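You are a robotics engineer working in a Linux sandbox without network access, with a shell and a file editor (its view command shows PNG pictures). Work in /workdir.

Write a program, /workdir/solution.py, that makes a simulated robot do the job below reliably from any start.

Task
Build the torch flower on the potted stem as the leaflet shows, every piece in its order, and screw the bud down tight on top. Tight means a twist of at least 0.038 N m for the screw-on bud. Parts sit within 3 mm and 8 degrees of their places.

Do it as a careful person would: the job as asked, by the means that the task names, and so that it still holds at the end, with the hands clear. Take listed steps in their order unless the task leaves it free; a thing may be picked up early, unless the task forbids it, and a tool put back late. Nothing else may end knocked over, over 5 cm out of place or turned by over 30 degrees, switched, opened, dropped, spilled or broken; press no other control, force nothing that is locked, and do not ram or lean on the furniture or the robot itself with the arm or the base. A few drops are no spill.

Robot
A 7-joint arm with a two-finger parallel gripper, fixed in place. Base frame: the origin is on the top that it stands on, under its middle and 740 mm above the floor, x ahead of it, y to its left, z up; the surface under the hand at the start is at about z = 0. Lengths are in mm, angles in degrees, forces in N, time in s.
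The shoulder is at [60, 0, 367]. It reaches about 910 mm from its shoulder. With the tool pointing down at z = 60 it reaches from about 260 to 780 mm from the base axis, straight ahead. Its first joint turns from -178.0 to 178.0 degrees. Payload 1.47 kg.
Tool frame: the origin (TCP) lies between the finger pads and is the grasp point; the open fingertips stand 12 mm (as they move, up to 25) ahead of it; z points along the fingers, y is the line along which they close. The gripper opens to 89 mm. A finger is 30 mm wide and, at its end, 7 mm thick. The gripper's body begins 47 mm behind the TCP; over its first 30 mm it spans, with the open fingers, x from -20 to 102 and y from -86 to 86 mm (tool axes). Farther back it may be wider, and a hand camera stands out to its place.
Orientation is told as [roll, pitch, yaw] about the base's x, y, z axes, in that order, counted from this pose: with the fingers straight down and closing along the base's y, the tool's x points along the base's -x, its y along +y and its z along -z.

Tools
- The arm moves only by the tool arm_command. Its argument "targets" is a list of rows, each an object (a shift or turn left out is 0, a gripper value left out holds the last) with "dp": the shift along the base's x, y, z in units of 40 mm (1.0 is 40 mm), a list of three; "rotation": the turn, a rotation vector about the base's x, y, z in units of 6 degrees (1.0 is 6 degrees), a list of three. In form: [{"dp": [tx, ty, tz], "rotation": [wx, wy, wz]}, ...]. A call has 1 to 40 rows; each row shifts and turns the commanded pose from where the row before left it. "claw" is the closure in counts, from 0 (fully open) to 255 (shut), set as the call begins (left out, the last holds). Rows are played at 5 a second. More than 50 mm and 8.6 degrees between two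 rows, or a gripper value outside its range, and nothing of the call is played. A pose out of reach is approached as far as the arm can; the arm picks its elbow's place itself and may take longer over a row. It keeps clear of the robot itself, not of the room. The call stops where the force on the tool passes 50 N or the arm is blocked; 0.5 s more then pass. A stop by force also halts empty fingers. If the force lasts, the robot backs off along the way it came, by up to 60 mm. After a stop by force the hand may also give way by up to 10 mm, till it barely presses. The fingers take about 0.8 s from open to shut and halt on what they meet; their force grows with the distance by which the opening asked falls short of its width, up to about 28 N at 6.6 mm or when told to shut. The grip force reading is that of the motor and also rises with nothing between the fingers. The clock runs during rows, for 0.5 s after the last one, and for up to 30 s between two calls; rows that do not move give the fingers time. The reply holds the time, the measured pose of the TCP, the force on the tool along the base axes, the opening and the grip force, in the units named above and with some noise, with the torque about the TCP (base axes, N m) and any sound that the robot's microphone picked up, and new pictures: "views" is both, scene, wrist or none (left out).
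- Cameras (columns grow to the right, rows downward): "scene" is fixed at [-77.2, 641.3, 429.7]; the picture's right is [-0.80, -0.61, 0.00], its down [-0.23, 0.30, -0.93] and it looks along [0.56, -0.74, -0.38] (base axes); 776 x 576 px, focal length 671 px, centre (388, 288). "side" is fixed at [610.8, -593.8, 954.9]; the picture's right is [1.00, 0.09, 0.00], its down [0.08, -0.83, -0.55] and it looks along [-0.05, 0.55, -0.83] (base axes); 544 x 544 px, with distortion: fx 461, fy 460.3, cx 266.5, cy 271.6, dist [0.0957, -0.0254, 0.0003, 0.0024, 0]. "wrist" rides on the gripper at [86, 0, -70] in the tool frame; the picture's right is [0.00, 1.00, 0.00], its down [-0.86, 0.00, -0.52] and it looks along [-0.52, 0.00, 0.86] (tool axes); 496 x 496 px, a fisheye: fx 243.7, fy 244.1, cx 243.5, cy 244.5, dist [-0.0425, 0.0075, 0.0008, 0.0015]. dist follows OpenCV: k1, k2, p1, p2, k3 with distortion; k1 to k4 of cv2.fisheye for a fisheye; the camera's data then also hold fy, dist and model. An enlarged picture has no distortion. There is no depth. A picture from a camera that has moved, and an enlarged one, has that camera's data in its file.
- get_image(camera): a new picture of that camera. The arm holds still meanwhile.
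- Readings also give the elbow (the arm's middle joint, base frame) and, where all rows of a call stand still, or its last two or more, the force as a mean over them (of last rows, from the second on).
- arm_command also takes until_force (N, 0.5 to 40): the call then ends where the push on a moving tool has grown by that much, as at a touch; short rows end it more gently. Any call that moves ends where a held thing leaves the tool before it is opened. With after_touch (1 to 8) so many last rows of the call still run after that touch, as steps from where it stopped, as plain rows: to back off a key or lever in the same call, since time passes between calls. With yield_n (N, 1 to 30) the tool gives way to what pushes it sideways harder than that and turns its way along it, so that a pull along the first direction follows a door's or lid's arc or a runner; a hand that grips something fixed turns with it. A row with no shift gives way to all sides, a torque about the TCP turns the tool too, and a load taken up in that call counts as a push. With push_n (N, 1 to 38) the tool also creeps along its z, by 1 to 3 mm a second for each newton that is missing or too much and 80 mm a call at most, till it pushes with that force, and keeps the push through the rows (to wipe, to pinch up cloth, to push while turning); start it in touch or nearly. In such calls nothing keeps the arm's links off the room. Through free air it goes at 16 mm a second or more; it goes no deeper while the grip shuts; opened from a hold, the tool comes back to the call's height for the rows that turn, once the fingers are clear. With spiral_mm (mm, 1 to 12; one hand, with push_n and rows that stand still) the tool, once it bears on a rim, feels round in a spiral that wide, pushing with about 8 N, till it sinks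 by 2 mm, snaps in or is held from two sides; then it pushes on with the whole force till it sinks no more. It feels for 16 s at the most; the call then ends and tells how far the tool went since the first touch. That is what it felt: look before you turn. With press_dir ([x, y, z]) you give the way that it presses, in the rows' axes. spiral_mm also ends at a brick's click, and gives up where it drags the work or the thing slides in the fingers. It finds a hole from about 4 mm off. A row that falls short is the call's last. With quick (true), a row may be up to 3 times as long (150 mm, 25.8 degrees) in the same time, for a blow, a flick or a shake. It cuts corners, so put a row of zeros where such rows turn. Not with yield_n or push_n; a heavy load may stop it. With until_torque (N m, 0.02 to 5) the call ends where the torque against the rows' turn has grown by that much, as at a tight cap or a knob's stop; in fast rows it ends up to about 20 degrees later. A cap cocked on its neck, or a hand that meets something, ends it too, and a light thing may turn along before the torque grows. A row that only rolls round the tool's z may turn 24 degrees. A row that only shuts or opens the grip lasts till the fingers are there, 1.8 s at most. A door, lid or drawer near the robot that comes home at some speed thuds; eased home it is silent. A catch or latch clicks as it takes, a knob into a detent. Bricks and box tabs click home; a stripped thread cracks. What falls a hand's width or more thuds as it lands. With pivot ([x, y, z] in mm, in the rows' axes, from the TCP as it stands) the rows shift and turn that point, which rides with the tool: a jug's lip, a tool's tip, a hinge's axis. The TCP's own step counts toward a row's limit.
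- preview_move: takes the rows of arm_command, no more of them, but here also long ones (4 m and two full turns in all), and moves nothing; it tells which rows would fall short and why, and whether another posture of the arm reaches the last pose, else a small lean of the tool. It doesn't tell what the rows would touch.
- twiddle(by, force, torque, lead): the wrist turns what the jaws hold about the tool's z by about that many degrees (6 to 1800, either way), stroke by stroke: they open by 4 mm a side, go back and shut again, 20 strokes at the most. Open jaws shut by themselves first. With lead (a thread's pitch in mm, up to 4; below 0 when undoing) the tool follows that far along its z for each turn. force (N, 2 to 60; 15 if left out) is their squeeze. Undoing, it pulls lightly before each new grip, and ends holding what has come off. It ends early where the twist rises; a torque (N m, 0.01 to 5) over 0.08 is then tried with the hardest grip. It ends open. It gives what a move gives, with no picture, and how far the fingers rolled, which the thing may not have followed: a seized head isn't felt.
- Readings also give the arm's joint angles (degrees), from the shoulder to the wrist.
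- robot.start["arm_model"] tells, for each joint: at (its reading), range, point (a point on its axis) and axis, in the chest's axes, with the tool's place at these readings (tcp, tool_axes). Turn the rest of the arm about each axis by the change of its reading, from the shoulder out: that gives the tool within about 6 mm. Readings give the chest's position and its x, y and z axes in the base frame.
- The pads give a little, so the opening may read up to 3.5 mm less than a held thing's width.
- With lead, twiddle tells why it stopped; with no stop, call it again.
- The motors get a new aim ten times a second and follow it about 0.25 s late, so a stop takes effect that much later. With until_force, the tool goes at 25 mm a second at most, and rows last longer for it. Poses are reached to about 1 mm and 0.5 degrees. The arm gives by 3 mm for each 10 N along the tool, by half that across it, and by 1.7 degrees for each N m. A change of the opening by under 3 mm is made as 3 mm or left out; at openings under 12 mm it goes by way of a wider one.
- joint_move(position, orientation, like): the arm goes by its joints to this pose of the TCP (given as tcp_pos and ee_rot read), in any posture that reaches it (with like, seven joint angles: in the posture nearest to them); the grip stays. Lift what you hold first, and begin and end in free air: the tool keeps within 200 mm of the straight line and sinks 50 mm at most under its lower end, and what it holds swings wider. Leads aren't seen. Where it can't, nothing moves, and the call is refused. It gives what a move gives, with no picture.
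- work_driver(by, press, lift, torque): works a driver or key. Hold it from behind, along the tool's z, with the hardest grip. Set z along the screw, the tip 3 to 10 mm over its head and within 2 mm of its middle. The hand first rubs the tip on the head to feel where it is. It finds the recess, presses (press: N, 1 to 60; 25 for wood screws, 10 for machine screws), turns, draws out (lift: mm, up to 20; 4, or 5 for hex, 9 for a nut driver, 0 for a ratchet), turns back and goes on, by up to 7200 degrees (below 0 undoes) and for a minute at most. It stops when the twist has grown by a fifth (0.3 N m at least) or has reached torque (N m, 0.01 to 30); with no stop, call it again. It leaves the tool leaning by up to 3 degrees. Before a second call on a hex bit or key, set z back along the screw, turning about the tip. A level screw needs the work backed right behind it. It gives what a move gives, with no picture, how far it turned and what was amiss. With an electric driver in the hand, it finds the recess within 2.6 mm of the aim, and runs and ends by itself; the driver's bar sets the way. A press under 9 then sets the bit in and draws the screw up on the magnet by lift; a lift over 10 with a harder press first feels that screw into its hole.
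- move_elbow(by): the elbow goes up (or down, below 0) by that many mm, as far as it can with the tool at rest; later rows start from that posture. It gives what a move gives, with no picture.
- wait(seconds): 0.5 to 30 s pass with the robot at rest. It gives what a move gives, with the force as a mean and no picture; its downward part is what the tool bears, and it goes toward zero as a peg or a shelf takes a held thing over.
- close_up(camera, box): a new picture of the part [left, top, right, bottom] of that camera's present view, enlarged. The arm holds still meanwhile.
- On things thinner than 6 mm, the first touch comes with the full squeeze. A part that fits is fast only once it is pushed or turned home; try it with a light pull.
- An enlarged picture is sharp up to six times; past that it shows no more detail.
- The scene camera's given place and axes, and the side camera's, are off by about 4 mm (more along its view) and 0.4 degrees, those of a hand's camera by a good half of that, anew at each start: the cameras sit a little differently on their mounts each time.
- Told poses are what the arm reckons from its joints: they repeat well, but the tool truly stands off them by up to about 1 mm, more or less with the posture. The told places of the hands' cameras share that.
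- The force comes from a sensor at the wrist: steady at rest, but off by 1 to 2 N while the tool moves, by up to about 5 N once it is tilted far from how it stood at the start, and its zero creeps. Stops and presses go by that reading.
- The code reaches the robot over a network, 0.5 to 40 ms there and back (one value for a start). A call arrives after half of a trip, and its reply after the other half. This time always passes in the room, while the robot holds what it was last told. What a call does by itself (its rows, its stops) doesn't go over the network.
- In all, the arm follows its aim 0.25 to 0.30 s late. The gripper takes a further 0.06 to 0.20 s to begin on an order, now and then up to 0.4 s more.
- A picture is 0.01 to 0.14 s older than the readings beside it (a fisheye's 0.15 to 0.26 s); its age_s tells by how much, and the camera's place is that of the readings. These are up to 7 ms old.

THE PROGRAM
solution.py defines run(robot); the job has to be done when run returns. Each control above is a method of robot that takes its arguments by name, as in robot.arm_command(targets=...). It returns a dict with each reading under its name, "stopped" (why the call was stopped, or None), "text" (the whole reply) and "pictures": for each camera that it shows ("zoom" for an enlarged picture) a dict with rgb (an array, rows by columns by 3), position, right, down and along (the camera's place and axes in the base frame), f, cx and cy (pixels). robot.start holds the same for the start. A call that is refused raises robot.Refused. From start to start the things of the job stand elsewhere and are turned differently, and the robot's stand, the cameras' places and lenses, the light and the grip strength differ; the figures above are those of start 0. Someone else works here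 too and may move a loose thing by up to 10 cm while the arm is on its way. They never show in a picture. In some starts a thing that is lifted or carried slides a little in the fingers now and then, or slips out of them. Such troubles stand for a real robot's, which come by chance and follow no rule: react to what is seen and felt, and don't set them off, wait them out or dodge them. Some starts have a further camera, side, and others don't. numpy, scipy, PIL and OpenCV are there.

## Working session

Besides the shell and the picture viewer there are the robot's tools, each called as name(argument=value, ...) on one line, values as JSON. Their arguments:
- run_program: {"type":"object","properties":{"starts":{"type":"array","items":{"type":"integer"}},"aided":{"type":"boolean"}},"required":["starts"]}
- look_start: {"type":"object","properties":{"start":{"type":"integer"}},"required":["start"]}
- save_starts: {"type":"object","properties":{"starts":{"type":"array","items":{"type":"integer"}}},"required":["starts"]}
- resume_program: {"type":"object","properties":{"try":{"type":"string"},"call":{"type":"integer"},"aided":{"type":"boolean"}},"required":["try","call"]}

Start 0 reads:
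time: 0.0
tcp_pos: [294.5, 280.2, 293.9]
ee_rot: [-0.2, 0.0, 0.1]
force: [0.0, 0.0, 0.0]
torque: [0.0, 0.0, 0.0]
grip_width: 88.9
grasp_force: 0.1
joint angles: [41.8, -17.9, 7.8, 140.7, 2.8, 57.3, -132.3]
elbow: [24.9, -22.1, 662.1]
chest position: [-0.0, 0.0, 366.9]
chest axes: [[1.0, 0.0, 0.0], [0.0, 1.0, 0.0], [0.0, 0.0, 1.0]]
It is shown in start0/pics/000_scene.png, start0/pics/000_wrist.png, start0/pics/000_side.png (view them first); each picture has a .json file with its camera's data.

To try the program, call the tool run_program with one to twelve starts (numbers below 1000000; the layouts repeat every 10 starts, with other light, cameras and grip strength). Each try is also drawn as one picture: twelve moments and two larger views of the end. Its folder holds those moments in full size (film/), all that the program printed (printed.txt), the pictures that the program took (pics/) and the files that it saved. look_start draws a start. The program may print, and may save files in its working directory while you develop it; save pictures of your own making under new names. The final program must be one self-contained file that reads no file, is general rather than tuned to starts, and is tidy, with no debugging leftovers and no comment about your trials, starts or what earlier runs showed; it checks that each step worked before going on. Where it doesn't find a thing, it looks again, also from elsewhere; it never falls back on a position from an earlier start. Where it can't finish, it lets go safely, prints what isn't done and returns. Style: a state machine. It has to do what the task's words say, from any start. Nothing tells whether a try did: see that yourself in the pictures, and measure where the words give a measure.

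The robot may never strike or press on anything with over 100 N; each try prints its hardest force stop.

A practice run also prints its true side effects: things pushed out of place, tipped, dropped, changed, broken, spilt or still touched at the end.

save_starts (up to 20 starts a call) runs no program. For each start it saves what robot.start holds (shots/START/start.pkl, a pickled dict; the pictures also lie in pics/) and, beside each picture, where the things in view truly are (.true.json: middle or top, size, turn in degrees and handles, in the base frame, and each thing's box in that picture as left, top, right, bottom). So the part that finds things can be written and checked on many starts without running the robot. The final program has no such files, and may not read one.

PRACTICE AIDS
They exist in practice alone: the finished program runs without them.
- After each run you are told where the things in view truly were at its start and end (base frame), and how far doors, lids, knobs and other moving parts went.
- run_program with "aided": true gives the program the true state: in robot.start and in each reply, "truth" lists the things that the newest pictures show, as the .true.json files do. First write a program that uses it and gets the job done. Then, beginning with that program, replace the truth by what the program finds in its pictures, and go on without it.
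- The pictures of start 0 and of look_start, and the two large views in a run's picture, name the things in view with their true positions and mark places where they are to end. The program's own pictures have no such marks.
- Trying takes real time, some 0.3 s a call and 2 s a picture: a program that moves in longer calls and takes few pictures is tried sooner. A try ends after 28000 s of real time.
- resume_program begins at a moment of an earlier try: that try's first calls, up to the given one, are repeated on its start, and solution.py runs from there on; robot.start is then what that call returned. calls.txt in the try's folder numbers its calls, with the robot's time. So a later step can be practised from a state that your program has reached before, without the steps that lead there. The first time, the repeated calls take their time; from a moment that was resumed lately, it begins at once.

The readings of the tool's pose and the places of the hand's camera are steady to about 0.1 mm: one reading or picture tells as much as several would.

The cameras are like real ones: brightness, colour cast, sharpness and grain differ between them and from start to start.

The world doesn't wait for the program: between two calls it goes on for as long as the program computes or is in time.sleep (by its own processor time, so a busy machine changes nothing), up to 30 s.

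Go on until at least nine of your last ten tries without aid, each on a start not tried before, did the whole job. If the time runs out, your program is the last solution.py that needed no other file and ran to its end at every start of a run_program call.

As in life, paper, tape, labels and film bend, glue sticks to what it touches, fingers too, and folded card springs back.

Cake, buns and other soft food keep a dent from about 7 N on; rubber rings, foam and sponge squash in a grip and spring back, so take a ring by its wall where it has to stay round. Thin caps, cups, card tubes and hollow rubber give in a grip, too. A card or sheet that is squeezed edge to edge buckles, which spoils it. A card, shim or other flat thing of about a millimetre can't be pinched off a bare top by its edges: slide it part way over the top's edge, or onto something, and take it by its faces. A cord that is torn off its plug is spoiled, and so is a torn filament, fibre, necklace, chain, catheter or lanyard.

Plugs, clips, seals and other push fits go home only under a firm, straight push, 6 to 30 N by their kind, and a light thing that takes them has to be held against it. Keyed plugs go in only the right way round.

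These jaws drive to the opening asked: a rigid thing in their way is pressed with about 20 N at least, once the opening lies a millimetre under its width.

```bash
cd /workdir; ls -laR . | head -50; for f in start0/pics/*.json; do echo $f; cat $f; echo; done; nproc; python3 -V
```

```text
.:
total 16
drwxr-xr-x  4 agent agent 4096 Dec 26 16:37 .
drwxr-xr-x 22 root  root  4096 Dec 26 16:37 ..
drwxr-xr-x  2 agent agent 4096 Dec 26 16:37 pics
drwxr-xr-x  3 agent agent 4096 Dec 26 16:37 start0

./pics:
total 8
drwxr-xr-x 2 agent agent 4096 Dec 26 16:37 .
drwxr-xr-x 4 agent agent 4096 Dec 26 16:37 ..

./start0:
total 12
drwxr-xr-x 3 agent agent 4096 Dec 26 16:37 .
drwxr-xr-x 4 agent agent 4096 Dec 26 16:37 ..
drwxr-xr-x 2 agent agent 4096 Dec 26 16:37 pics

./start0/pics:
total 1292
drwxr-xr-x 2 agent agent   4096 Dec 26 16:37 .
drwxr-xr-x 3 agent agent   4096 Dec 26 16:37 ..
-rw-r--r-- 1 agent agent    195 Jan  1  1970 000_scene.json
-rw-r--r-- 1 agent agent 525755 Jan  1  1970 000_scene.png
-rw-r--r-- 1 agent agent    272 Jan  1  1970 000_side.json
-rw-r--r-- 1 agent agent 421900 Jan  1  1970 000_side.png
-rw-r--r-- 1 agent agent    268 Jan  1  1970 000_wrist.json
-rw-r--r-- 1 agent agent 346545 Jan  1  1970 000_wrist.png
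start0/pics/000_scene.json
{"position": [-77.2, 641.3, 429.7], "right": [-0.7957, -0.6057, 0.0], "down": [-0.2291, 0.301, -0.9257], "along": [0.5607, -0.7366, -0.3783], "f": 670.6, "cx": 388.0, "cy": 288.0, "age_s": 0.039}
start0/pics/000_side.json
{"position": [610.8, -593.8, 954.9], "right": [0.9955, 0.0949, 0.0], "down": [0.0792, -0.8303, -0.5517], "along": [-0.0524, 0.5492, -0.834], "f": 461.0, "cx": 266.5, "cy": 271.6, "fy": 460.3, "dist": [0.0957, -0.0254, 0.0003, 0.0024, 0], "model": "radial", "age_s": 0.089}
start0/pics/000_wrist.json
{"position": [209.2, 280.7, 364.2], "right": [-0.0023, 1.0, -0.0011], "down": [0.8556, 0.0026, 0.5177], "along": [0.5177, 0.0003, -0.8556], "f": 243.7, "cx": 243.5, "cy": 244.5, "fy": 244.1, "dist": [-0.0425, 0.0075, 0.0008, 0.0015], "model": "fisheye", "age_s": 0.23}
2
Python 3.13.15
```

View /workdir/start0/pics/000_scene.png

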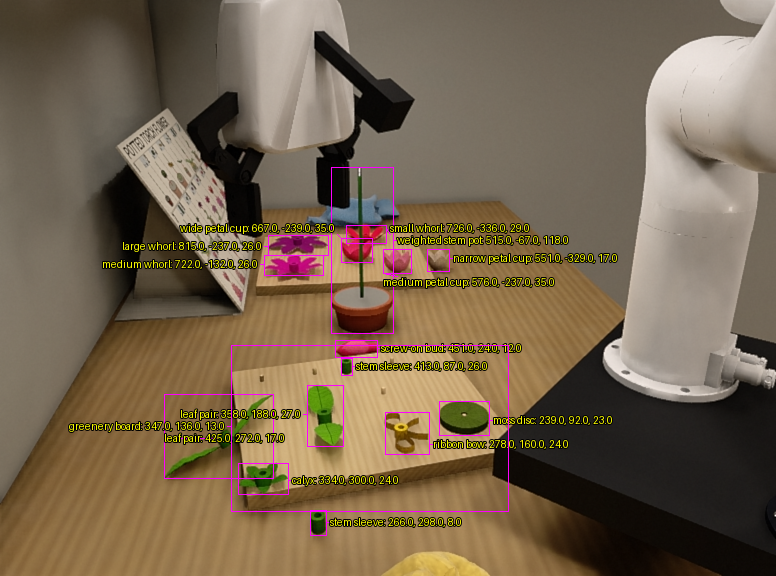

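View /workdir/start0/pics/000_wrist.png

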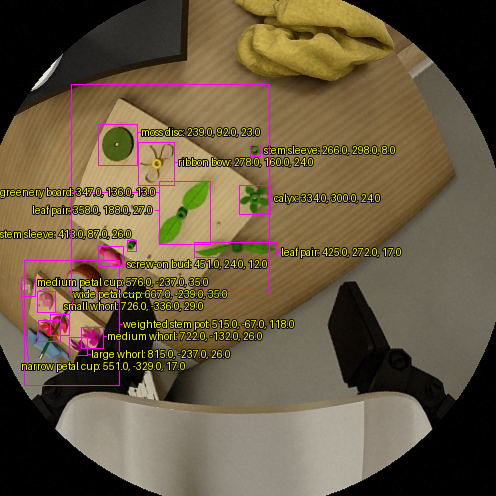

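View /workdir/start0/pics/000_side.png

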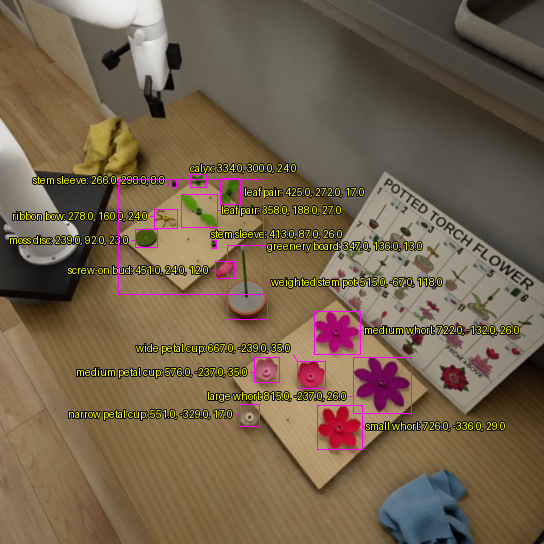

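save_starts(starts=[0,1,2,3,4,5,6,7,8,9,10,11,12,13,14,15,16,17,18,19])

```text
shots/0: start.pkl, pics/000_scene.true.json, pics/000_wrist.true.json, pics/000_side.true.json
shots/1: start.pkl, pics/000_scene.true.json, pics/000_wrist.true.json, pics/000_side.true.json
shots/2: start.pkl, pics/000_scene.true.json, pics/000_wrist.true.json, pics/000_side.true.json
shots/3: start.pkl, pics/000_scene.true.json, pics/000_wrist.true.json, pics/000_side.true.json
shots/4: start.pkl, pics/000_scene.true.json, pics/000_wrist.true.json, pics/000_side.true.json
shots/5: start.pkl, pics/000_scene.true.json, pics/000_wrist.true.json, pics/000_side.true.json
shots/6: start.pkl, pics/000_scene.true.json, pics/000_wrist.true.json, pics/000_side.true.json
shots/7: start.pkl, pics/000_scene.true.json, pics/000_wrist.true.json, pics/000_side.true.json
shots/8: start.pkl, pics/000_scene.true.json, pics/000_wrist.true.json, pics/000_side.true.json
shots/9: start.pkl, pics/000_scene.true.json, pics/000_wrist.true.json, pics/000_side.true.json
shots/10: start.pkl, pics/000_scene.true.json, pics/000_wrist.true.json, pics/000_side.true.json
shots/11: start.pkl, pics/000_scene.true.json, pics/000_wrist.true.json, pics/000_side.true.json
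shots/12: start.pkl, pics/000_scene.true.json, pics/000_wrist.true.json, pics/000_side.true.json
shots/13: start.pkl, pics/000_scene.true.json, pics/000_wrist.true.json, pics/000_side.true.json
shots/14: start.pkl, pics/000_scene.true.json, pics/000_wrist.true.json, pics/000_side.true.json
shots/15: start.pkl, pics/000_scene.true.json, pics/000_wrist.true.json, pics/000_side.true.json
shots/16: start.pkl, pics/000_scene.true.json, pics/000_wrist.true.json, pics/000_side.true.json
shots/17: start.pkl, pics/000_scene.true.json, pics/000_wrist.true.json, pics/000_side.true.json
shots/18: start.pkl, pics/000_scene.true.json, pics/000_wrist.true.json, pics/000_side.true.json
shots/19: start.pkl, pics/000_scene.true.json, pics/000_wrist.true.json, pics/000_side.true.json
```

```bash
cd /workdir; ls shots/0 shots/0/pics; cat shots/0/pics/000_side.true.json; echo; python3 -c "
import pickle
s=pickle.load(open('shots/0/start.pkl','rb'))
for k,v in s.items():
    if k=='pictures':
        for c,p in v.items(): print(c,{a:(b if a!='rgb' else b.shape) for a,b in p.items()})
    else: print(k,v)
"; pip list 2>/dev/null; free -g
```

```text
shots/0:
pics
start.pkl

shots/0/pics:
000_scene.json
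000_scene.png
000_scene.true.json
000_side.json
000_side.png
000_side.true.json
000_wrist.json
000_wrist.png
000_wrist.true.json
{"time_s": 0.0, "things": [{"name": "weighted stem pot", "centre": [515.0, -67.0, 118.0], "size": [92.0, 92.0, 237.0], "yaw": -132.0, "tilt": 0, "foot_top_z": [0.0, 237.0], "box": [227, 245, 267, 319]}, {"name": "moss disc", "centre": [239.0, 92.0, 23.0], "size": [54.0, 54.0, 9.0], "yaw": -37.0, "tilt": 0, "foot_top_z": [18.0, 27.0], "box": [135, 229, 157, 247]}, {"name": "ribbon bow", "centre": [278.0, 160.0, 24.0], "size": [64.0, 19.0, 12.0], "yaw": -37.0, "tilt": 0, "foot_top_z": [18.0, 30.0], "box": [154, 209, 177, 228]}, {"name": "leaf pair", "centre": [425.0, 272.0, 17.0], "size": [144.0, 30.0, 17.0], "yaw": -98.0, "tilt": 33, "foot_top_z": [-17.0, 51.0], "box": [220, 178, 240, 204]}, {"name": "stem sleeve", "centre": [413.0, 87.0, 26.0], "size": [14.0, 14.0, 16.0], "yaw": -160.0, "tilt": 0, "foot_top_z": [18.0, 34.0], "box": [211, 240, 216, 248]}, {"name": "leaf pair", "centre": [358.0, 188.0, 27.0], "size": [144.0, 30.0, 17.0], "yaw": -40.0, "tilt": 5, "foot_top_z": [12.0, 42.0], "box": [181, 194, 217, 227]}, {"name": "stem sleeve", "centre": [266.0, 298.0, 8.0], "size": [14.0, 14.0, 16.0], "yaw": 90.0, "tilt": 0, "foot_top_z": [0.0, 16.0], "box": [171, 179, 176, 187]}, {"name": "calyx", "centre": [334.0, 300.0, 24.0], "size": [45.0, 47.0, 12.0], "yaw": 139.0, "tilt": 0, "foot_top_z": [18.0, 30.0], "box": [190, 174, 206, 187]}, {"name": "large whorl", "centre": [815.0, -237.0, 26.0], "size": [115.0, 118.0, 15.0], "yaw": -46.0, "tilt": 0, "foot_top_z": [18.0, 33.0], "box": [353, 357, 411, 413]}, {"name": "medium whorl", "centre": [722.0, -132.0, 26.0], "size": [100.0, 102.0, 15.0], "yaw": -46.0, "tilt": 0, "foot_top_z": [18.0, 33.0], "box":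 [314, 311, 360, 354]}, {"name": "small whorl", "centre": [726.0, -336.0, 29.0], "size": [88.0, 76.0, 23.0], "yaw": -46.0, "tilt": 0, "foot_top_z": [18.0, 41.0], "box": [317, 405, 362, 449]}, {"name": "wide petal cup", "centre": [667.0, -239.0, 35.0], "size": [60.0, 55.0, 34.0], "yaw": -46.0, "tilt": 0, "foot_top_z": [18.0, 52.0], "box": [297, 361, 325, 388]}, {"name": "medium petal cup", "centre": [576.0, -237.0, 35.0], "size": [52.0, 47.0, 35.0], "yaw": -46.0, "tilt": 0, "foot_top_z": [18.0, 53.0], "box": [254, 357, 279, 382]}, {"name": "narrow petal cup", "centre": [551.0, -329.0, 17.0], "size": [41.0, 41.0, 35.0], "yaw": -73.0, "tilt": 0, "foot_top_z": [0.0, 35.0], "box": [239, 404, 259, 426]}, {"name": "screw-on bud", "centre": [451.0, 24.0, 12.0], "size": [24.0, 24.0, 56.0], "yaw": -36.0, "tilt": 88, "foot_top_z": [-7.0, 30.0], "box": [215, 261, 234, 278]}, {"name": "greenery board", "centre": [347.0, 136.0, 13.0], "size": [244.0, 280.0, 26.0], "yaw": -37.0, "tilt": 0, "foot_top_z": [0.0, 26.0], "box": [118, 179, 263, 294]}]}
stopped None
text time: 0.0
tcp_pos: [294.5, 280.2, 293.9]
ee_rot: [-0.2, 0.0, 0.1]
force: [0.0, 0.0, 0.0]
torque: [0.0, 0.0, 0.0]
grip_width: 88.9
grasp_force: 0.1
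joint angles: [41.8, -17.9, 7.8, 140.7, 2.8, 57.3, -132.3]
elbow: [24.9, -22.1, 662.1]
chest position: [-0.0, 0.0, 366.9]
chest axes: [[1.0, 0.0, 0.0], [0.0, 1.0, 0.0], [0.0, 0.0, 1.0]]
time 0.0
tcp_pos [294.5, 280.2, 293.9]
ee_rot [-0.2, 0.0, 0.1]
force [0.0, 0.0, 0.0]
torque [0.0, 0.0, 0.0]
grip_width 88.9
grasp_force 0.1
joint angles [41.8, -17.9, 7.8, 140.7, 2.8, 57.3, -132.3]
elbow [24.9, -22.1, 662.1]
chest position [-0.0, 0.0, 366.9]
chest axes [[1.0, 0.0, 0.0], [0.0, 1.0, 0.0], [0.0, 0.0, 1.0]]
scene {'position': array([-77.2, 641.3, 429.7]), 'right': array([-0.7957, -0.6057,  0.    ]), 'down': array([-0.2291,  0.301 , -0.9257]), 'along': array([ 0.5607, -0.7366, -0.3783]), 'f': 670.6, 'cx': 388.0, 'cy': 288.0, 'age_s': 0.039, 'rgb': (576, 776, 3)}
wrist {'position': array([209.2, 280.7, 364.2]), 'right': array([-0.0023,  1.    , -0.0011]), 'down': array([0.8556, 0.0026, 0.5177]), 'along': array([ 5.177e-01,  3.000e-04, -8.556e-01]), 'f': 243.7, 'cx': 243.5, 'cy': 244.5, 'fy': 244.1, 'dist': array([-0.0425,  0.0075,  0.0008,  0.0015]), 'model': 'fisheye', 'age_s': 0.23, 'rgb': (496, 496, 3)}
side {'position': array([ 610.8, -593.8,  954.9]), 'right': array([0.9955, 0.0949, 0.    ]), 'down': array([ 0.0792, -0.8303, -0.5517]), 'along': array([-0.0524,  0.5492, -0.834 ]), 'f': 461.0, 'cx': 266.5, 'cy': 271.6, 'fy': 460.3, 'dist': array([ 0.0957, -0.0254,  0.0003,  0.0024,  0.    ]), 'model': 'radial', 'age_s': 0.089, 'rgb': (544, 544, 3)}
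arm_model {'at': [41.85, -17.95, 7.84, 140.71, 2.76, 57.26, -132.33], 'range': [[-175.0, 175.0], [-116.0, 118.0], [-175.0, 175.0], [-3.0, 181.0], [-175.0, 175.0], [-95.0, 178.0], [-175.0, 175.0]], 'point': [[60.0, 0.0, 0.0], [60.0, 0.0, 0.0], [-7.3, -60.2, 278.8], [24.8, -21.9, 294.8], [243.6, 224.8, 173.9], [243.6, 224.8, 173.9], [294.6, 280.8, 76.7]], 'axis': [[0.0, 0.0, 1.0], [-0.6672, 0.7449, 0.0], [-0.2295, -0.2056, 0.9513], [-0.7576, 0.6513, -0.042], [0.5646, 0.6217, -0.5429], [-0.741, 0.6715, -0.0017], [-0.0004, -0.003, -1.0]], 'slides': [False, False, False, False, False, False, False], 'tcp': [294.5, 280.3, -73.1], 'tool_axes': [[-1.0, -0.0026, 0.0005], [-0.0026, 1.0, -0.003], [-0.0004, -0.003, -1.0]]}
               total        used        free      shared  buff/cache   available
Mem:               3           0           3           0           0           3
Swap:              0           0           0
```

```bash
cd /workdir; python3 -c "
import cv2, numpy, scipy, PIL; print(cv2.__version__, numpy.__version__, scipy.__version__, PIL.__version__)
import importlib
for m in ['torch','sklearn','matplotlib','numba','skimage','jax','tensorflow','mujoco']:
    try: importlib.import_module(m); print(m,'yes')
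    except Exception as e: print(m,'no')
"; which gcc g++ cc clang; mkdir -p v; python3 -c "
import cv2,numpy as np
for cam in ['scene','side','wrist']:
    ims=[cv2.imread(f'shots/{i}/pics/000_{cam}.png') for i in range(10)]
    h,w=ims[0].shape[:2]
    for k in range(2):
        sub=ims[k*5:k*5+5]+[np.zeros_like(ims[0])]
        cv2.imwrite(f'v/{cam}{k}.png',np.vstack([np.hstack(sub[:3]),np.hstack(sub[3:])]))
"
python3 - <<'E'
import json,pickle
for i in range(20):
    s=pickle.load(open(f'/workdir/shots/{i}/start.pkl','rb'))
    print('==',i,s['tcp_pos'],s['ee_rot'],list(s['pictures']), s['pictures']['scene']['position'], s['pictures']['scene']['f'], s['pictures']['side']['position'] if 'side' in s['pictures'] else None)
    seen={}
    for c in s['pictures']:
        for t in json.load(open(f'/workdir/shots/{i}/pics/000_{c}.true.json'))['things']:
            seen[(t['name'],tuple(t['centre']))]=t
    if i<11:
      for k,t in seen.items(): print('  ',t['name'],t['centre'],t['size'],t['yaw'],t['tilt'],t['foot_top_z'])
E
```

```text
4.12.0 2.3.5 1.16.1 12.3.0
torch no
sklearn no
matplotlib no
numba no
skimage no
jax no
tensorflow no
mujoco yes
== 0 [294.5, 280.2, 293.9] [-0.2, 0.0, 0.1] ['scene', 'wrist', 'side'] [-77.2 641.3 429.7] 670.6 [ 610.8 -593.8  954.9]
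   weighted stem pot [515.0, -67.0, 118.0] [92.0, 92.0, 237.0] -132.0 0 [0.0, 237.0]
   moss disc [239.0, 92.0, 23.0] [54.0, 54.0, 9.0] -37.0 0 [18.0, 27.0]
   ribbon bow [278.0, 160.0, 24.0] [64.0, 19.0, 12.0] -37.0 0 [18.0, 30.0]
   leaf pair [425.0, 272.0, 17.0] [144.0, 30.0, 17.0] -98.0 33 [-17.0, 51.0]
   stem sleeve [413.0, 87.0, 26.0] [14.0, 14.0, 16.0] -160.0 0 [18.0, 34.0]
   leaf pair [358.0, 188.0, 27.0] [144.0, 30.0, 17.0] -40.0 5 [12.0, 42.0]
   stem sleeve [266.0, 298.0, 8.0] [14.0, 14.0, 16.0] 90.0 0 [0.0, 16.0]
   calyx [334.0, 300.0, 24.0] [45.0, 47.0, 12.0] 139.0 0 [18.0, 30.0]
   large whorl [815.0, -237.0, 26.0] [115.0, 118.0, 15.0] -46.0 0 [18.0, 33.0]
   medium whorl [722.0, -132.0, 26.0] [100.0, 102.0, 15.0] -46.0 0 [18.0, 33.0]
   small whorl [726.0, -336.0, 29.0] [88.0, 76.0, 23.0] -46.0 0 [18.0, 41.0]
   wide petal cup [667.0, -239.0, 35.0] [60.0, 55.0, 34.0] -46.0 0 [18.0, 52.0]
   medium petal cup [576.0, -237.0, 35.0] [52.0, 47.0, 35.0] -46.0 0 [18.0, 53.0]
   narrow petal cup [551.0, -329.0, 17.0] [41.0, 41.0, 35.0] -73.0 0 [0.0, 35.0]
   screw-on bud [451.0, 24.0, 12.0] [24.0, 24.0, 56.0] -36.0 88 [-7.0, 30.0]
   greenery board [347.0, 136.0, 13.0] [244.0, 280.0, 26.0] -37.0 0 [0.0, 26.0]
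== 1 [347.4, 269.4, 268.5] [-0.1, 0.0, 0.0] ['scene', 'wrist', 'side'] [-120.   640.2  463.3] 736.7 [ 424.8 -724.9  961.3]
   weighted stem pot [445.0, -64.0, 118.0] [92.0, 92.0, 237.0] -27.0 0 [0.0, 237.0]
   moss disc [165.0, 133.0, 23.0] [54.0, 54.0, 9.0] -45.0 0 [18.0, 27.0]
   ribbon bow [304.0, 283.0, 24.0] [64.0, 19.0, 12.0] -95.0 0 [18.0, 30.0]
   leaf pair [245.0, -24.0, 11.0] [144.0, 30.0, 17.0] -36.0 57 [-6.0, 29.0]
   stem sleeve [382.0, 78.0, 6.0] [14.0, 14.0, 16.0] -135.0 90 [-3.0, 15.0]
   leaf pair [277.0, 218.0, 26.0] [144.0, 30.0, 17.0] -45.0 0 [18.0, 35.0]
   stem sleeve [439.0, 195.0, 26.0] [14.0, 14.0, 16.0] -95.0 0 [18.0, 34.0]
   calyx [272.0, 124.0, 24.0] [45.0, 47.0, 12.0] -45.0 0 [18.0, 30.0]
   large whorl [809.0, -218.0, 26.0] [115.0, 118.0, 15.0] -45.0 0 [18.0, 33.0]
   medium whorl [713.0, -115.0, 26.0] [100.0, 102.0, 15.0] -45.0 0 [18.0, 33.0]
   small whorl [721.0, -318.0, 29.0] [88.0, 76.0, 23.0] -45.0 0 [18.0, 41.0]
   wide petal cup [645.0, -262.0, 35.0] [60.0, 55.0, 34.0] -154.0 0 [18.0, 52.0]
   medium petal cup [569.0, -223.0, 35.0] [52.0, 47.0, 35.0] -45.0 0 [18.0, 53.0]
   narrow petal cup [593.0, -372.0, 17.0] [41.0, 41.0, 35.0] -119.0 0 [0.0, 35.0]
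   screw-on bud [467.0, 142.0, 14.0] [24.0, 24.0, 56.0] -22.0 103 [-8.0, 36.0]
   greenery board [278.0, 161.0, 13.0] [244.0, 280.0, 26.0] -45.0 0 [0.0, 26.0]
== 2 [270.4, 263.4, 299.5] [0.0, 0.0, -0.1] ['scene', 'wrist', 'side'] [-546.3  292.3  372.2] 791.3 [862.5 -66.5 915.7]
   weighted stem pot [390.0, 282.0, 118.0] [92.0, 92.0, 237.0] 106.0 0 [0.0, 237.0]
   moss disc [16.0, 234.0, 23.0] [54.0, 54.0, 9.0] 3.0 0 [18.0, 27.0]
   ribbon bow [2.0, 311.0, 24.0] [64.0, 19.0, 12.0] 3.0 0 [18.0, 30.0]
   leaf pair [47.0, 492.0, 11.0] [144.0, 30.0, 17.0] 29.0 32 [-18.0, 40.0]
   stem sleeve [139.0, 348.0, 26.0] [14.0, 14.0, 16.0] -101.0 0 [18.0, 34.0]
   leaf pair [29.0, 375.0, 26.0] [144.0, 30.0, 17.0] 3.0 0 [18.0, 35.0]
   stem sleeve [259.0, 481.0, 8.0] [14.0, 14.0, 16.0] 97.0 0 [0.0, 16.0]
   calyx [95.0, 308.0, 24.0] [45.0, 47.0, 12.0] 3.0 0 [18.0, 30.0]
   large whorl [726.0, 418.0, 26.0] [115.0, 118.0, 15.0] 0.0 0 [18.0, 33.0]
   medium whorl [586.0, 423.0, 26.0] [100.0, 102.0, 15.0] 0.0 0 [18.0, 33.0]
   small whorl [753.0, 257.0, 29.0] [88.0, 76.0, 23.0] -88.0 0 [18.0, 41.0]
   wide petal cup [595.0, 317.0, 35.0] [60.0, 55.0, 34.0] 81.0 0 [18.0, 52.0]
   medium petal cup [634.0, 235.0, 35.0] [52.0, 47.0, 35.0] 144.0 0 [18.0, 53.0]
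   narrow petal cup [597.0, 157.0, 17.0] [41.0, 41.0, 35.0] -124.0 0 [0.0, 35.0]
   screw-on bud [215.0, 365.0, 12.0] [24.0, 24.0, 56.0] 45.0 88 [-6.0, 30.0]
   greenery board [71.0, 337.0, 13.0] [244.0, 280.0, 26.0] 3.0 0 [0.0, 26.0]
== 3 [-10.0, -382.8, 316.7] [0.0, 0.0, 0.0] ['scene', 'wrist', 'side'] [466.1 565.  379.3] 777.1 [-153.6 -926.3  871.8]
   weighted stem pot [275.0, -383.0, 118.0] [92.0, 92.0, 237.0] -162.0 0 [0.0, 237.0]
   moss disc [226.0, -90.0, 23.0] [54.0, 54.0, 9.0] -79.0 0 [18.0, 27.0]
   ribbon bow [259.0, -240.0, 24.0] [64.0, 19.0, 12.0] 154.0 0 [18.0, 30.0]
   leaf pair [452.0, 20.0, 25.0] [144.0, 30.0, 17.0] 51.0 24 [-12.0, 61.0]
   stem sleeve [483.0, -233.0, 8.0] [14.0, 14.0, 16.0] 33.0 0 [0.0, 16.0]
   leaf pair [414.0, -122.0, 26.0] [144.0, 30.0, 17.0] 50.0 0 [18.0, 35.0]
   stem sleeve [347.0, -248.0, 26.0] [14.0, 14.0, 16.0] 31.0 0 [18.0, 34.0]
   calyx [311.0, -157.0, 24.0] [45.0, 47.0, 12.0] -79.0 0 [18.0, 30.0]
   large whorl [418.0, -726.0, 26.0] [115.0, 118.0, 15.0] -90.0 0 [18.0, 33.0]
   medium whorl [423.0, -586.0, 26.0] [100.0, 102.0, 15.0] -90.0 0 [18.0, 33.0]
   small whorl [263.0, -758.0, 29.0] [88.0, 76.0, 23.0] -81.0 0 [18.0, 41.0]
   wide petal cup [320.0, -576.0, 35.0] [60.0, 55.0, 34.0] 56.0 0 [18.0, 52.0]
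   medium petal cup [241.0, -582.0, 35.0] [52.0, 47.0, 35.0] -87.0 0 [18.0, 53.0]
   narrow petal cup [128.0, -694.0, 17.0] [41.0, 41.0, 35.0] -135.0 0 [0.0, 35.0]
   screw-on bud [309.0, 23.0, 12.0] [24.0, 24.0, 56.0] 123.0 88 [-7.0, 30.0]
== 4 [460.1, 21.8, 359.9] [-0.1, 0.0, -0.1] ['scene', 'wrist', 'side'] [-571.8  354.   344.4] 764.5 [-321.9  -46.8  760.7]
   weighted stem pot [393.0, 348.0, 118.0] [92.0, 92.0, 237.0] 89.0 0 [0.0, 237.0]
   moss disc [46.0, 238.0, 23.0] [54.0, 54.0, 9.0] 0.0 0 [18.0, 27.0]
   ribbon bow [209.0, 182.0, 15.0] [64.0, 19.0, 12.0] 61.0 23 [-3.0, 34.0]
   leaf pair [129.0, 497.0, 11.0] [144.0, 30.0, 17.0] -147.0 29 [-17.0, 39.0]
   stem sleeve [256.0, 472.0, 8.0] [14.0, 14.0, 16.0] 85.0 0 [0.0, 16.0]
   leaf pair [-30.0, 438.0, 11.0] [144.0, 30.0, 17.0] 108.0 42 [-14.0, 37.0]
   stem sleeve [210.0, 316.0, 26.0] [14.0, 14.0, 16.0] -58.0 0 [18.0, 34.0]
   calyx [128.0, 308.0, 24.0] [45.0, 47.0, 12.0] 0.0 0 [18.0, 30.0]
   large whorl [726.0, 418.0, 26.0] [115.0, 118.0, 15.0] 0.0 0 [18.0, 33.0]
   medium whorl [536.0, 424.0, 26.0] [100.0, 102.0, 15.0] 91.0 0 [18.0, 33.0]
   small whorl [735.0, 285.0, 29.0] [88.0, 76.0, 23.0] 0.0 0 [18.0, 41.0]
   wide petal cup [642.0, 319.0, 35.0] [60.0, 55.0, 34.0] -179.0 5 [15.0, 56.0]
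   medium petal cup [582.0, 240.0, 35.0] [52.0, 47.0, 35.0] 25.0 0 [18.0, 53.0]
   narrow petal cup [670.0, 166.0, 17.0] [41.0, 41.0, 35.0] 175.0 43 [-13.0, 48.0]
   screw-on bud [253.0, 284.0, 13.0] [24.0, 24.0, 56.0] 51.0 77 [-9.0, 36.0]
== 5 [441.6, 137.3, 292.5] [-0.1, 0.0, 0.0] ['scene', 'wrist', 'side'] [-513.9  436.6  425.7] 675.1 [-232.5  -79.3  805. ]
   weighted stem pot [421.0, 270.0, 118.0] [92.0, 92.0, 237.0] 21.0 0 [0.0, 237.0]
   moss disc [80.0, 236.0, 23.0] [54.0, 54.0, 9.0] -4.0 0 [18.0, 27.0]
   ribbon bow [75.0, 314.0, 24.0] [64.0, 19.0, 12.0] -4.0 0 [18.0, 30.0]
   leaf pair [137.0, 448.0, 26.0] [144.0, 30.0, 17.0] -11.0 0 [18.0, 35.0]
   stem sleeve [-25.0, 421.0, 8.0] [14.0, 14.0, 16.0] 116.0 0 [0.0, 16.0]
   leaf pair [237.0, 174.0, 12.0] [144.0, 30.0, 17.0] -3.0 66 [-5.0, 30.0]
   stem sleeve [275.0, 325.0, 8.0] [14.0, 14.0, 16.0] 107.0 0 [0.0, 16.0]
   calyx [169.0, 368.0, 24.0] [45.0, 47.0, 12.0] -32.0 0 [18.0, 30.0]
   large whorl [726.0, 418.0, 26.0] [115.0, 118.0, 15.0] 0.0 0 [18.0, 33.0]
   medium whorl [586.0, 423.0, 26.0] [100.0, 102.0, 15.0] 0.0 0 [18.0, 33.0]
   small whorl [735.0, 285.0, 29.0] [88.0, 76.0, 23.0] 0.0 0 [18.0, 41.0]
   wide petal cup [570.0, 272.0, 35.0] [60.0, 55.0, 34.0] -70.0 0 [18.0, 52.0]
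   medium petal cup [583.0, 150.0, 17.0] [52.0, 47.0, 35.0] -173.0 0 [0.0, 35.0]
   narrow petal cup [770.0, 204.0, 35.0] [41.0, 41.0, 35.0] 67.0 0 [18.0, 53.0]
   screw-on bud [273.0, 516.0, 12.0] [24.0, 24.0, 56.0] -107.0 97 [-8.0, 32.0]
   whorl board [655.0, 335.0, 13.0] [270.0, 300.0, 26.0] 0.0 0 [0.0, 26.0]
== 6 [427.0, -302.9, 343.3] [0.0, 0.0, 0.0] ['scene', 'wrist', 'side'] [309.2 594.9 463.9] 682.0 [-229.  -941.9  763.8]
   weighted stem pot [346.0, -337.0, 118.0] [92.0, 92.0, 237.0] -69.0 0 [0.0, 237.0]
   moss disc [177.0, -43.0, 23.0] [54.0, 54.0, 9.0] -81.0 0 [18.0, 27.0]
   ribbon bow [196.0, -241.0, 15.0] [64.0, 19.0, 12.0] -107.0 22 [-3.0, 34.0]
   leaf pair [393.0, 53.0, 26.0] [144.0, 30.0, 17.0] 87.0 0 [18.0, 35.0]
   stem sleeve [299.0, -129.0, 26.0] [14.0, 14.0, 16.0] 13.0 0 [18.0, 34.0]
   leaf pair [338.0, -144.0, 27.0] [144.0, 30.0, 17.0] 101.0 5 [12.0, 42.0]
   stem sleeve [437.0, -258.0, 8.0] [14.0, 14.0, 16.0] 32.0 0 [0.0, 16.0]
   calyx [314.0, 18.0, 24.0] [45.0, 47.0, 12.0] -49.0 0 [18.0, 30.0]
   large whorl [418.0, -726.0, 26.0] [115.0, 118.0, 15.0] -90.0 0 [18.0, 33.0]
   medium whorl [423.0, -585.0, 26.0] [100.0, 102.0, 15.0] -90.0 0 [18.0, 33.0]
   small whorl [290.0, -765.0, 29.0] [88.0, 76.0, 23.0] -106.0 0 [18.0, 41.0]
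   wide petal cup [310.0, -625.0, 35.0] [60.0, 55.0, 34.0] -90.0 0 [18.0, 52.0]
   medium petal cup [245.0, -560.0, 35.0] [52.0, 47.0, 35.0] -90.0 0 [18.0, 53.0]
   narrow petal cup [153.0, -710.0, 17.0] [41.0, 41.0, 35.0] 130.0 0 [0.0, 35.0]
   screw-on bud [263.0, -250.0, 12.0] [24.0, 24.0, 56.0] 46.0 88 [-7.0, 30.0]
   greenery board [285.0, -86.0, 13.0] [244.0, 280.0, 26.0] -81.0 0 [0.0, 26.0]
== 7 [487.0, -217.9, 282.1] [0.1, 0.0, 0.0] ['scene', 'wrist', 'side'] [ 220.2 -649.3  557.7] 298.9 [ 74.  321.9 962.3]
   weighted stem pot [502.0, -104.0, 118.0] [92.0, 92.0, 237.0] -128.0 0 [0.0, 237.0]
   moss disc [191.0, 83.0, 23.0] [54.0, 54.0, 9.0] -29.0 0 [18.0, 27.0]
   ribbon bow [332.0, 288.0, 10.0] [64.0, 19.0, 12.0] -29.0 90 [0.0, 19.0]
   leaf pair [309.0, 252.0, 26.0] [144.0, 30.0, 17.0] -29.0 0 [18.0, 35.0]
   stem sleeve [198.0, 175.0, 26.0] [14.0, 14.0, 16.0] -3.0 0 [18.0, 34.0]
   leaf pair [277.0, 195.0, 26.0] [144.0, 30.0, 17.0] -29.0 0 [18.0, 35.0]
   stem sleeve [180.0, 206.0, 8.0] [14.0, 14.0, 16.0] 131.0 0 [0.0, 16.0]
   calyx [339.0, -5.0, 24.0] [45.0, 47.0, 12.0] 128.0 0 [18.0, 30.0]
   large whorl [804.0, -223.0, 26.0] [115.0, 118.0, 15.0] -44.0 0 [18.0, 33.0]
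   medium whorl [706.0, -123.0, 26.0] [100.0, 102.0, 15.0] -44.0 0 [18.0, 33.0]
   small whorl [697.0, -378.0, 29.0] [88.0, 76.0, 23.0] 32.0 0 [18.0, 41.0]
   wide petal cup [597.0, -166.0, 35.0] [60.0, 55.0, 34.0] -40.0 0 [18.0, 52.0]
   medium petal cup [534.0, -262.0, 35.0] [52.0, 47.0, 35.0] 171.0 0 [18.0, 53.0]
   narrow petal cup [593.0, -406.0, 17.0] [41.0, 41.0, 35.0] -44.0 0 [0.0, 35.0]
   screw-on bud [455.0, 99.0, 12.0] [24.0, 24.0, 56.0] -146.0 97 [-8.0, 32.0]
   whorl board [695.0, -234.0, 13.0] [270.0, 300.0, 26.0] -44.0 0 [0.0, 26.0]
== 8 [216.2, 441.1, 324.9] [0.1, 0.0, 0.1] ['scene', 'wrist', 'side'] [-477.   329.2  537.3] 695.3 [ 827.5 -159.7  930.4]
   weighted stem pot [416.0, 282.0, 118.0] [92.0, 92.0, 237.0] 7.0 0 [0.0, 237.0]
   moss disc [55.0, 235.0, 23.0] [54.0, 54.0, 9.0] 0.0 0 [18.0, 27.0]
   ribbon bow [257.0, 329.0, 14.0] [64.0, 19.0, 12.0] -37.0 22 [-3.0, 32.0]
   leaf pair [75.0, 440.0, 26.0] [144.0, 30.0, 17.0] 0.0 0 [18.0, 35.0]
   stem sleeve [189.0, 417.0, 26.0] [14.0, 14.0, 16.0] 148.0 0 [18.0, 34.0]
   leaf pair [75.0, 375.0, 26.0] [144.0, 30.0, 17.0] 0.0 0 [18.0, 35.0]
   stem sleeve [258.0, 239.0, 8.0] [14.0, 14.0, 16.0] 101.0 0 [0.0, 16.0]
   calyx [137.0, 305.0, 24.0] [45.0, 47.0, 12.0] 0.0 0 [18.0, 30.0]
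   large whorl [726.0, 418.0, 26.0] [115.0, 118.0, 15.0] 0.0 0 [18.0, 33.0]
   medium whorl [508.0, 405.0, 18.0] [100.0, 102.0, 15.0] 7.0 25 [-11.0, 46.0]
   small whorl [735.0, 285.0, 29.0] [88.0, 76.0, 23.0] 0.0 0 [18.0, 41.0]
   wide petal cup [625.0, 310.0, 35.0] [60.0, 55.0, 34.0] 0.0 0 [18.0, 52.0]
   medium petal cup [575.0, 234.0, 35.0] [52.0, 47.0, 35.0] -81.0 0 [18.0, 53.0]
   narrow petal cup [717.0, 166.0, 16.0] [41.0, 41.0, 35.0] -8.0 70 [-17.0, 49.0]
   screw-on bud [267.0, 414.0, 12.0] [24.0, 24.0, 56.0] -123.0 88 [-5.0, 28.0]
   greenery board [115.0, 335.0, 13.0] [244.0, 280.0, 26.0] 0.0 0 [0.0, 26.0]
== 9 [460.2, -52.1, 303.2] [0.0, 0.0, 0.0] ['scene', 'wrist', 'side'] [1168.2   34.7  393.4] 718.3 [1188.5   52.8 1069.5]
   weighted stem pot [341.0, -368.0, 118.0] [92.0, 92.0, 237.0] 123.0 0 [0.0, 237.0]
   moss disc [684.0, -199.0, 23.0] [54.0, 54.0, 9.0] 165.0 0 [18.0, 27.0]
   ribbon bow [419.0, -375.0, 6.0] [64.0, 19.0, 12.0] -96.0 180 [0.0, 12.0]
   leaf pair [611.0, -391.0, 26.0] [144.0, 30.0, 17.0] 165.0 0 [18.0, 35.0]
   stem sleeve [567.0, -428.0, 6.0] [14.0, 14.0, 16.0] 165.0 90 [-3.0, 15.0]
   leaf pair [590.0, -312.0, 26.0] [144.0, 30.0, 17.0] -7.0 0 [18.0, 35.0]
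   stem sleeve [518.0, -379.0, 26.0] [14.0, 14.0, 16.0] -111.0 0 [18.0, 34.0]
   calyx [518.0, -117.0, 24.0] [45.0, 47.0, 12.0] 148.0 0 [18.0, 30.0]
   large whorl [-26.0, -418.0, 26.0] [115.0, 118.0, 15.0] 180.0 0 [18.0, 33.0]
   medium whorl [114.0, -423.0, 26.0] [100.0, 102.0, 15.0] 180.0 0 [18.0, 33.0]
   small whorl [-35.0, -285.0, 29.0] [88.0, 76.0, 23.0] 180.0 0 [18.0, 41.0]
   wide petal cup [61.0, -273.0, 35.0] [60.0, 55.0, 34.0] -1.0 0 [18.0, 52.0]
   medium petal cup [140.0, -245.0, 35.0] [52.0, 47.0, 35.0] -180.0 0 [18.0, 53.0]
   narrow petal cup [94.0, -158.0, 17.0] [41.0, 41.0, 35.0] 146.0 0 [0.0, 35.0]
   screw-on bud [523.0, -229.0, 30.0] [24.0, 24.0, 56.0] -35.0 90 [15.0, 45.0]
   greenery board [600.0, -280.0, 13.0] [244.0, 280.0, 26.0] 165.0 0 [0.0, 26.0]
== 10 [447.4, 291.5, 346.3] [0.0, 0.0, 0.0] ['scene', 'wrist', 'side'] [-274.1  366.9  507.1] 720.2 [ 249.7 -277.6 1069.6]
   weighted stem pot [515.0, -67.0, 118.0] [92.0, 92.0, 237.0] -132.0 0 [0.0, 237.0]
   moss disc [239.0, 92.0, 23.0] [54.0, 54.0, 9.0] -37.0 0 [18.0, 27.0]
   ribbon bow [278.0, 160.0, 24.0] [64.0, 19.0, 12.0] -37.0 0 [18.0, 30.0]
   leaf pair [425.0, 272.0, 17.0] [144.0, 30.0, 17.0] -98.0 33 [-17.0, 51.0]
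   stem sleeve [413.0, 87.0, 26.0] [14.0, 14.0, 16.0] -160.0 0 [18.0, 34.0]
   leaf pair [358.0, 188.0, 27.0] [144.0, 30.0, 17.0] -40.0 5 [12.0, 42.0]
   stem sleeve [266.0, 298.0, 8.0] [14.0, 14.0, 16.0] 90.0 0 [0.0, 16.0]
   calyx [334.0, 300.0, 24.0] [45.0, 47.0, 12.0] 139.0 0 [18.0, 30.0]
   large whorl [815.0, -237.0, 26.0] [115.0, 118.0, 15.0] -46.0 0 [18.0, 33.0]
   medium whorl [722.0, -132.0, 26.0] [100.0, 102.0, 15.0] -46.0 0 [18.0, 33.0]
   small whorl [726.0, -336.0, 29.0] [88.0, 76.0, 23.0] -46.0 0 [18.0, 41.0]
   wide petal cup [667.0, -239.0, 35.0] [60.0, 55.0, 34.0] -46.0 0 [18.0, 52.0]
   medium petal cup [576.0, -237.0, 35.0] [52.0, 47.0, 35.0] -46.0 0 [18.0, 53.0]
   narrow petal cup [551.0, -329.0, 17.0] [41.0, 41.0, 35.0] -73.0 0 [0.0, 35.0]
   screw-on bud [451.0, 24.0, 12.0] [24.0, 24.0, 56.0] -36.0 88 [-7.0, 30.0]
   greenery board [347.0, 136.0, 13.0] [244.0, 280.0, 26.0] -37.0 0 [0.0, 26.0]
== 11 [394.3, -295.3, 316.6] [0.0, 0.0, 0.0] ['scene', 'wrist', 'side'] [ 27.5 689.9 553.8] 700.5 [ 389.9 -887.   801.4]
== 12 [89.1, 459.3, 290.6] [-0.1, 0.0, 0.1] ['scene', 'wrist', 'side'] [-532.4  360.2  421. ] 716.6 [823.8 -60.9 942.9]
== 13 [168.7, -429.4, 280.6] [0.0, 0.0, 0.0] ['scene', 'wrist', 'side'] [126.1 556.3 443.1] 749.0 [-136.8 -967.4  822. ]
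== 14 [107.0, 456.3, 304.4] [0.1, 0.0, -0.2] ['scene', 'wrist', 'side'] [-561.1  348.3  365.6] 744.4 [897.8  37.4 921.2]
== 15 [372.1, 277.8, 271.8] [0.0, 0.0, 0.2] ['scene', 'wrist', 'side'] [ 968.6 -349.4  568.3] 770.0 [-389.7  497.4  681.2]
== 16 [489.3, -208.8, 272.6] [0.0, 0.0, 0.1] ['scene', 'wrist', 'side'] [467.4 608.2 335.1] 753.5 [ -47.  -850.1  958.2]
== 17 [371.6, -356.9, 305.8] [0.1, 0.1, 0.0] ['scene', 'wrist', 'side'] [ 11.3 676.4 544. ] 658.8 [ 508.3 -811.9  826.2]
== 18 [457.1, 72.2, 269.5] [0.1, 0.0, -0.1] ['scene', 'wrist', 'side'] [-479.8  465.2  461.8] 697.5 [-208.4  -35.   859.9]
== 19 [366.1, -272.3, 263.0] [0.0, 0.0, 0.1] ['scene', 'wrist', 'side'] [1089.2  104.2  507.9] 668.7 [1158.5  553.6 1368.9]which: no gcc in (/usr/local/sbin:/usr/local/bin:/usr/sbin:/usr/bin:/sbin:/bin)
which: no g++ in (/usr/local/sbin:/usr/local/bin:/usr/sbin:/usr/bin:/sbin:/bin)
which: no cc in (/usr/local/sbin:/usr/local/bin:/usr/sbin:/usr/bin:/sbin:/bin)
which: no clang in (/usr/local/sbin:/usr/local/bin:/usr/sbin:/usr/bin:/sbin:/bin)
```

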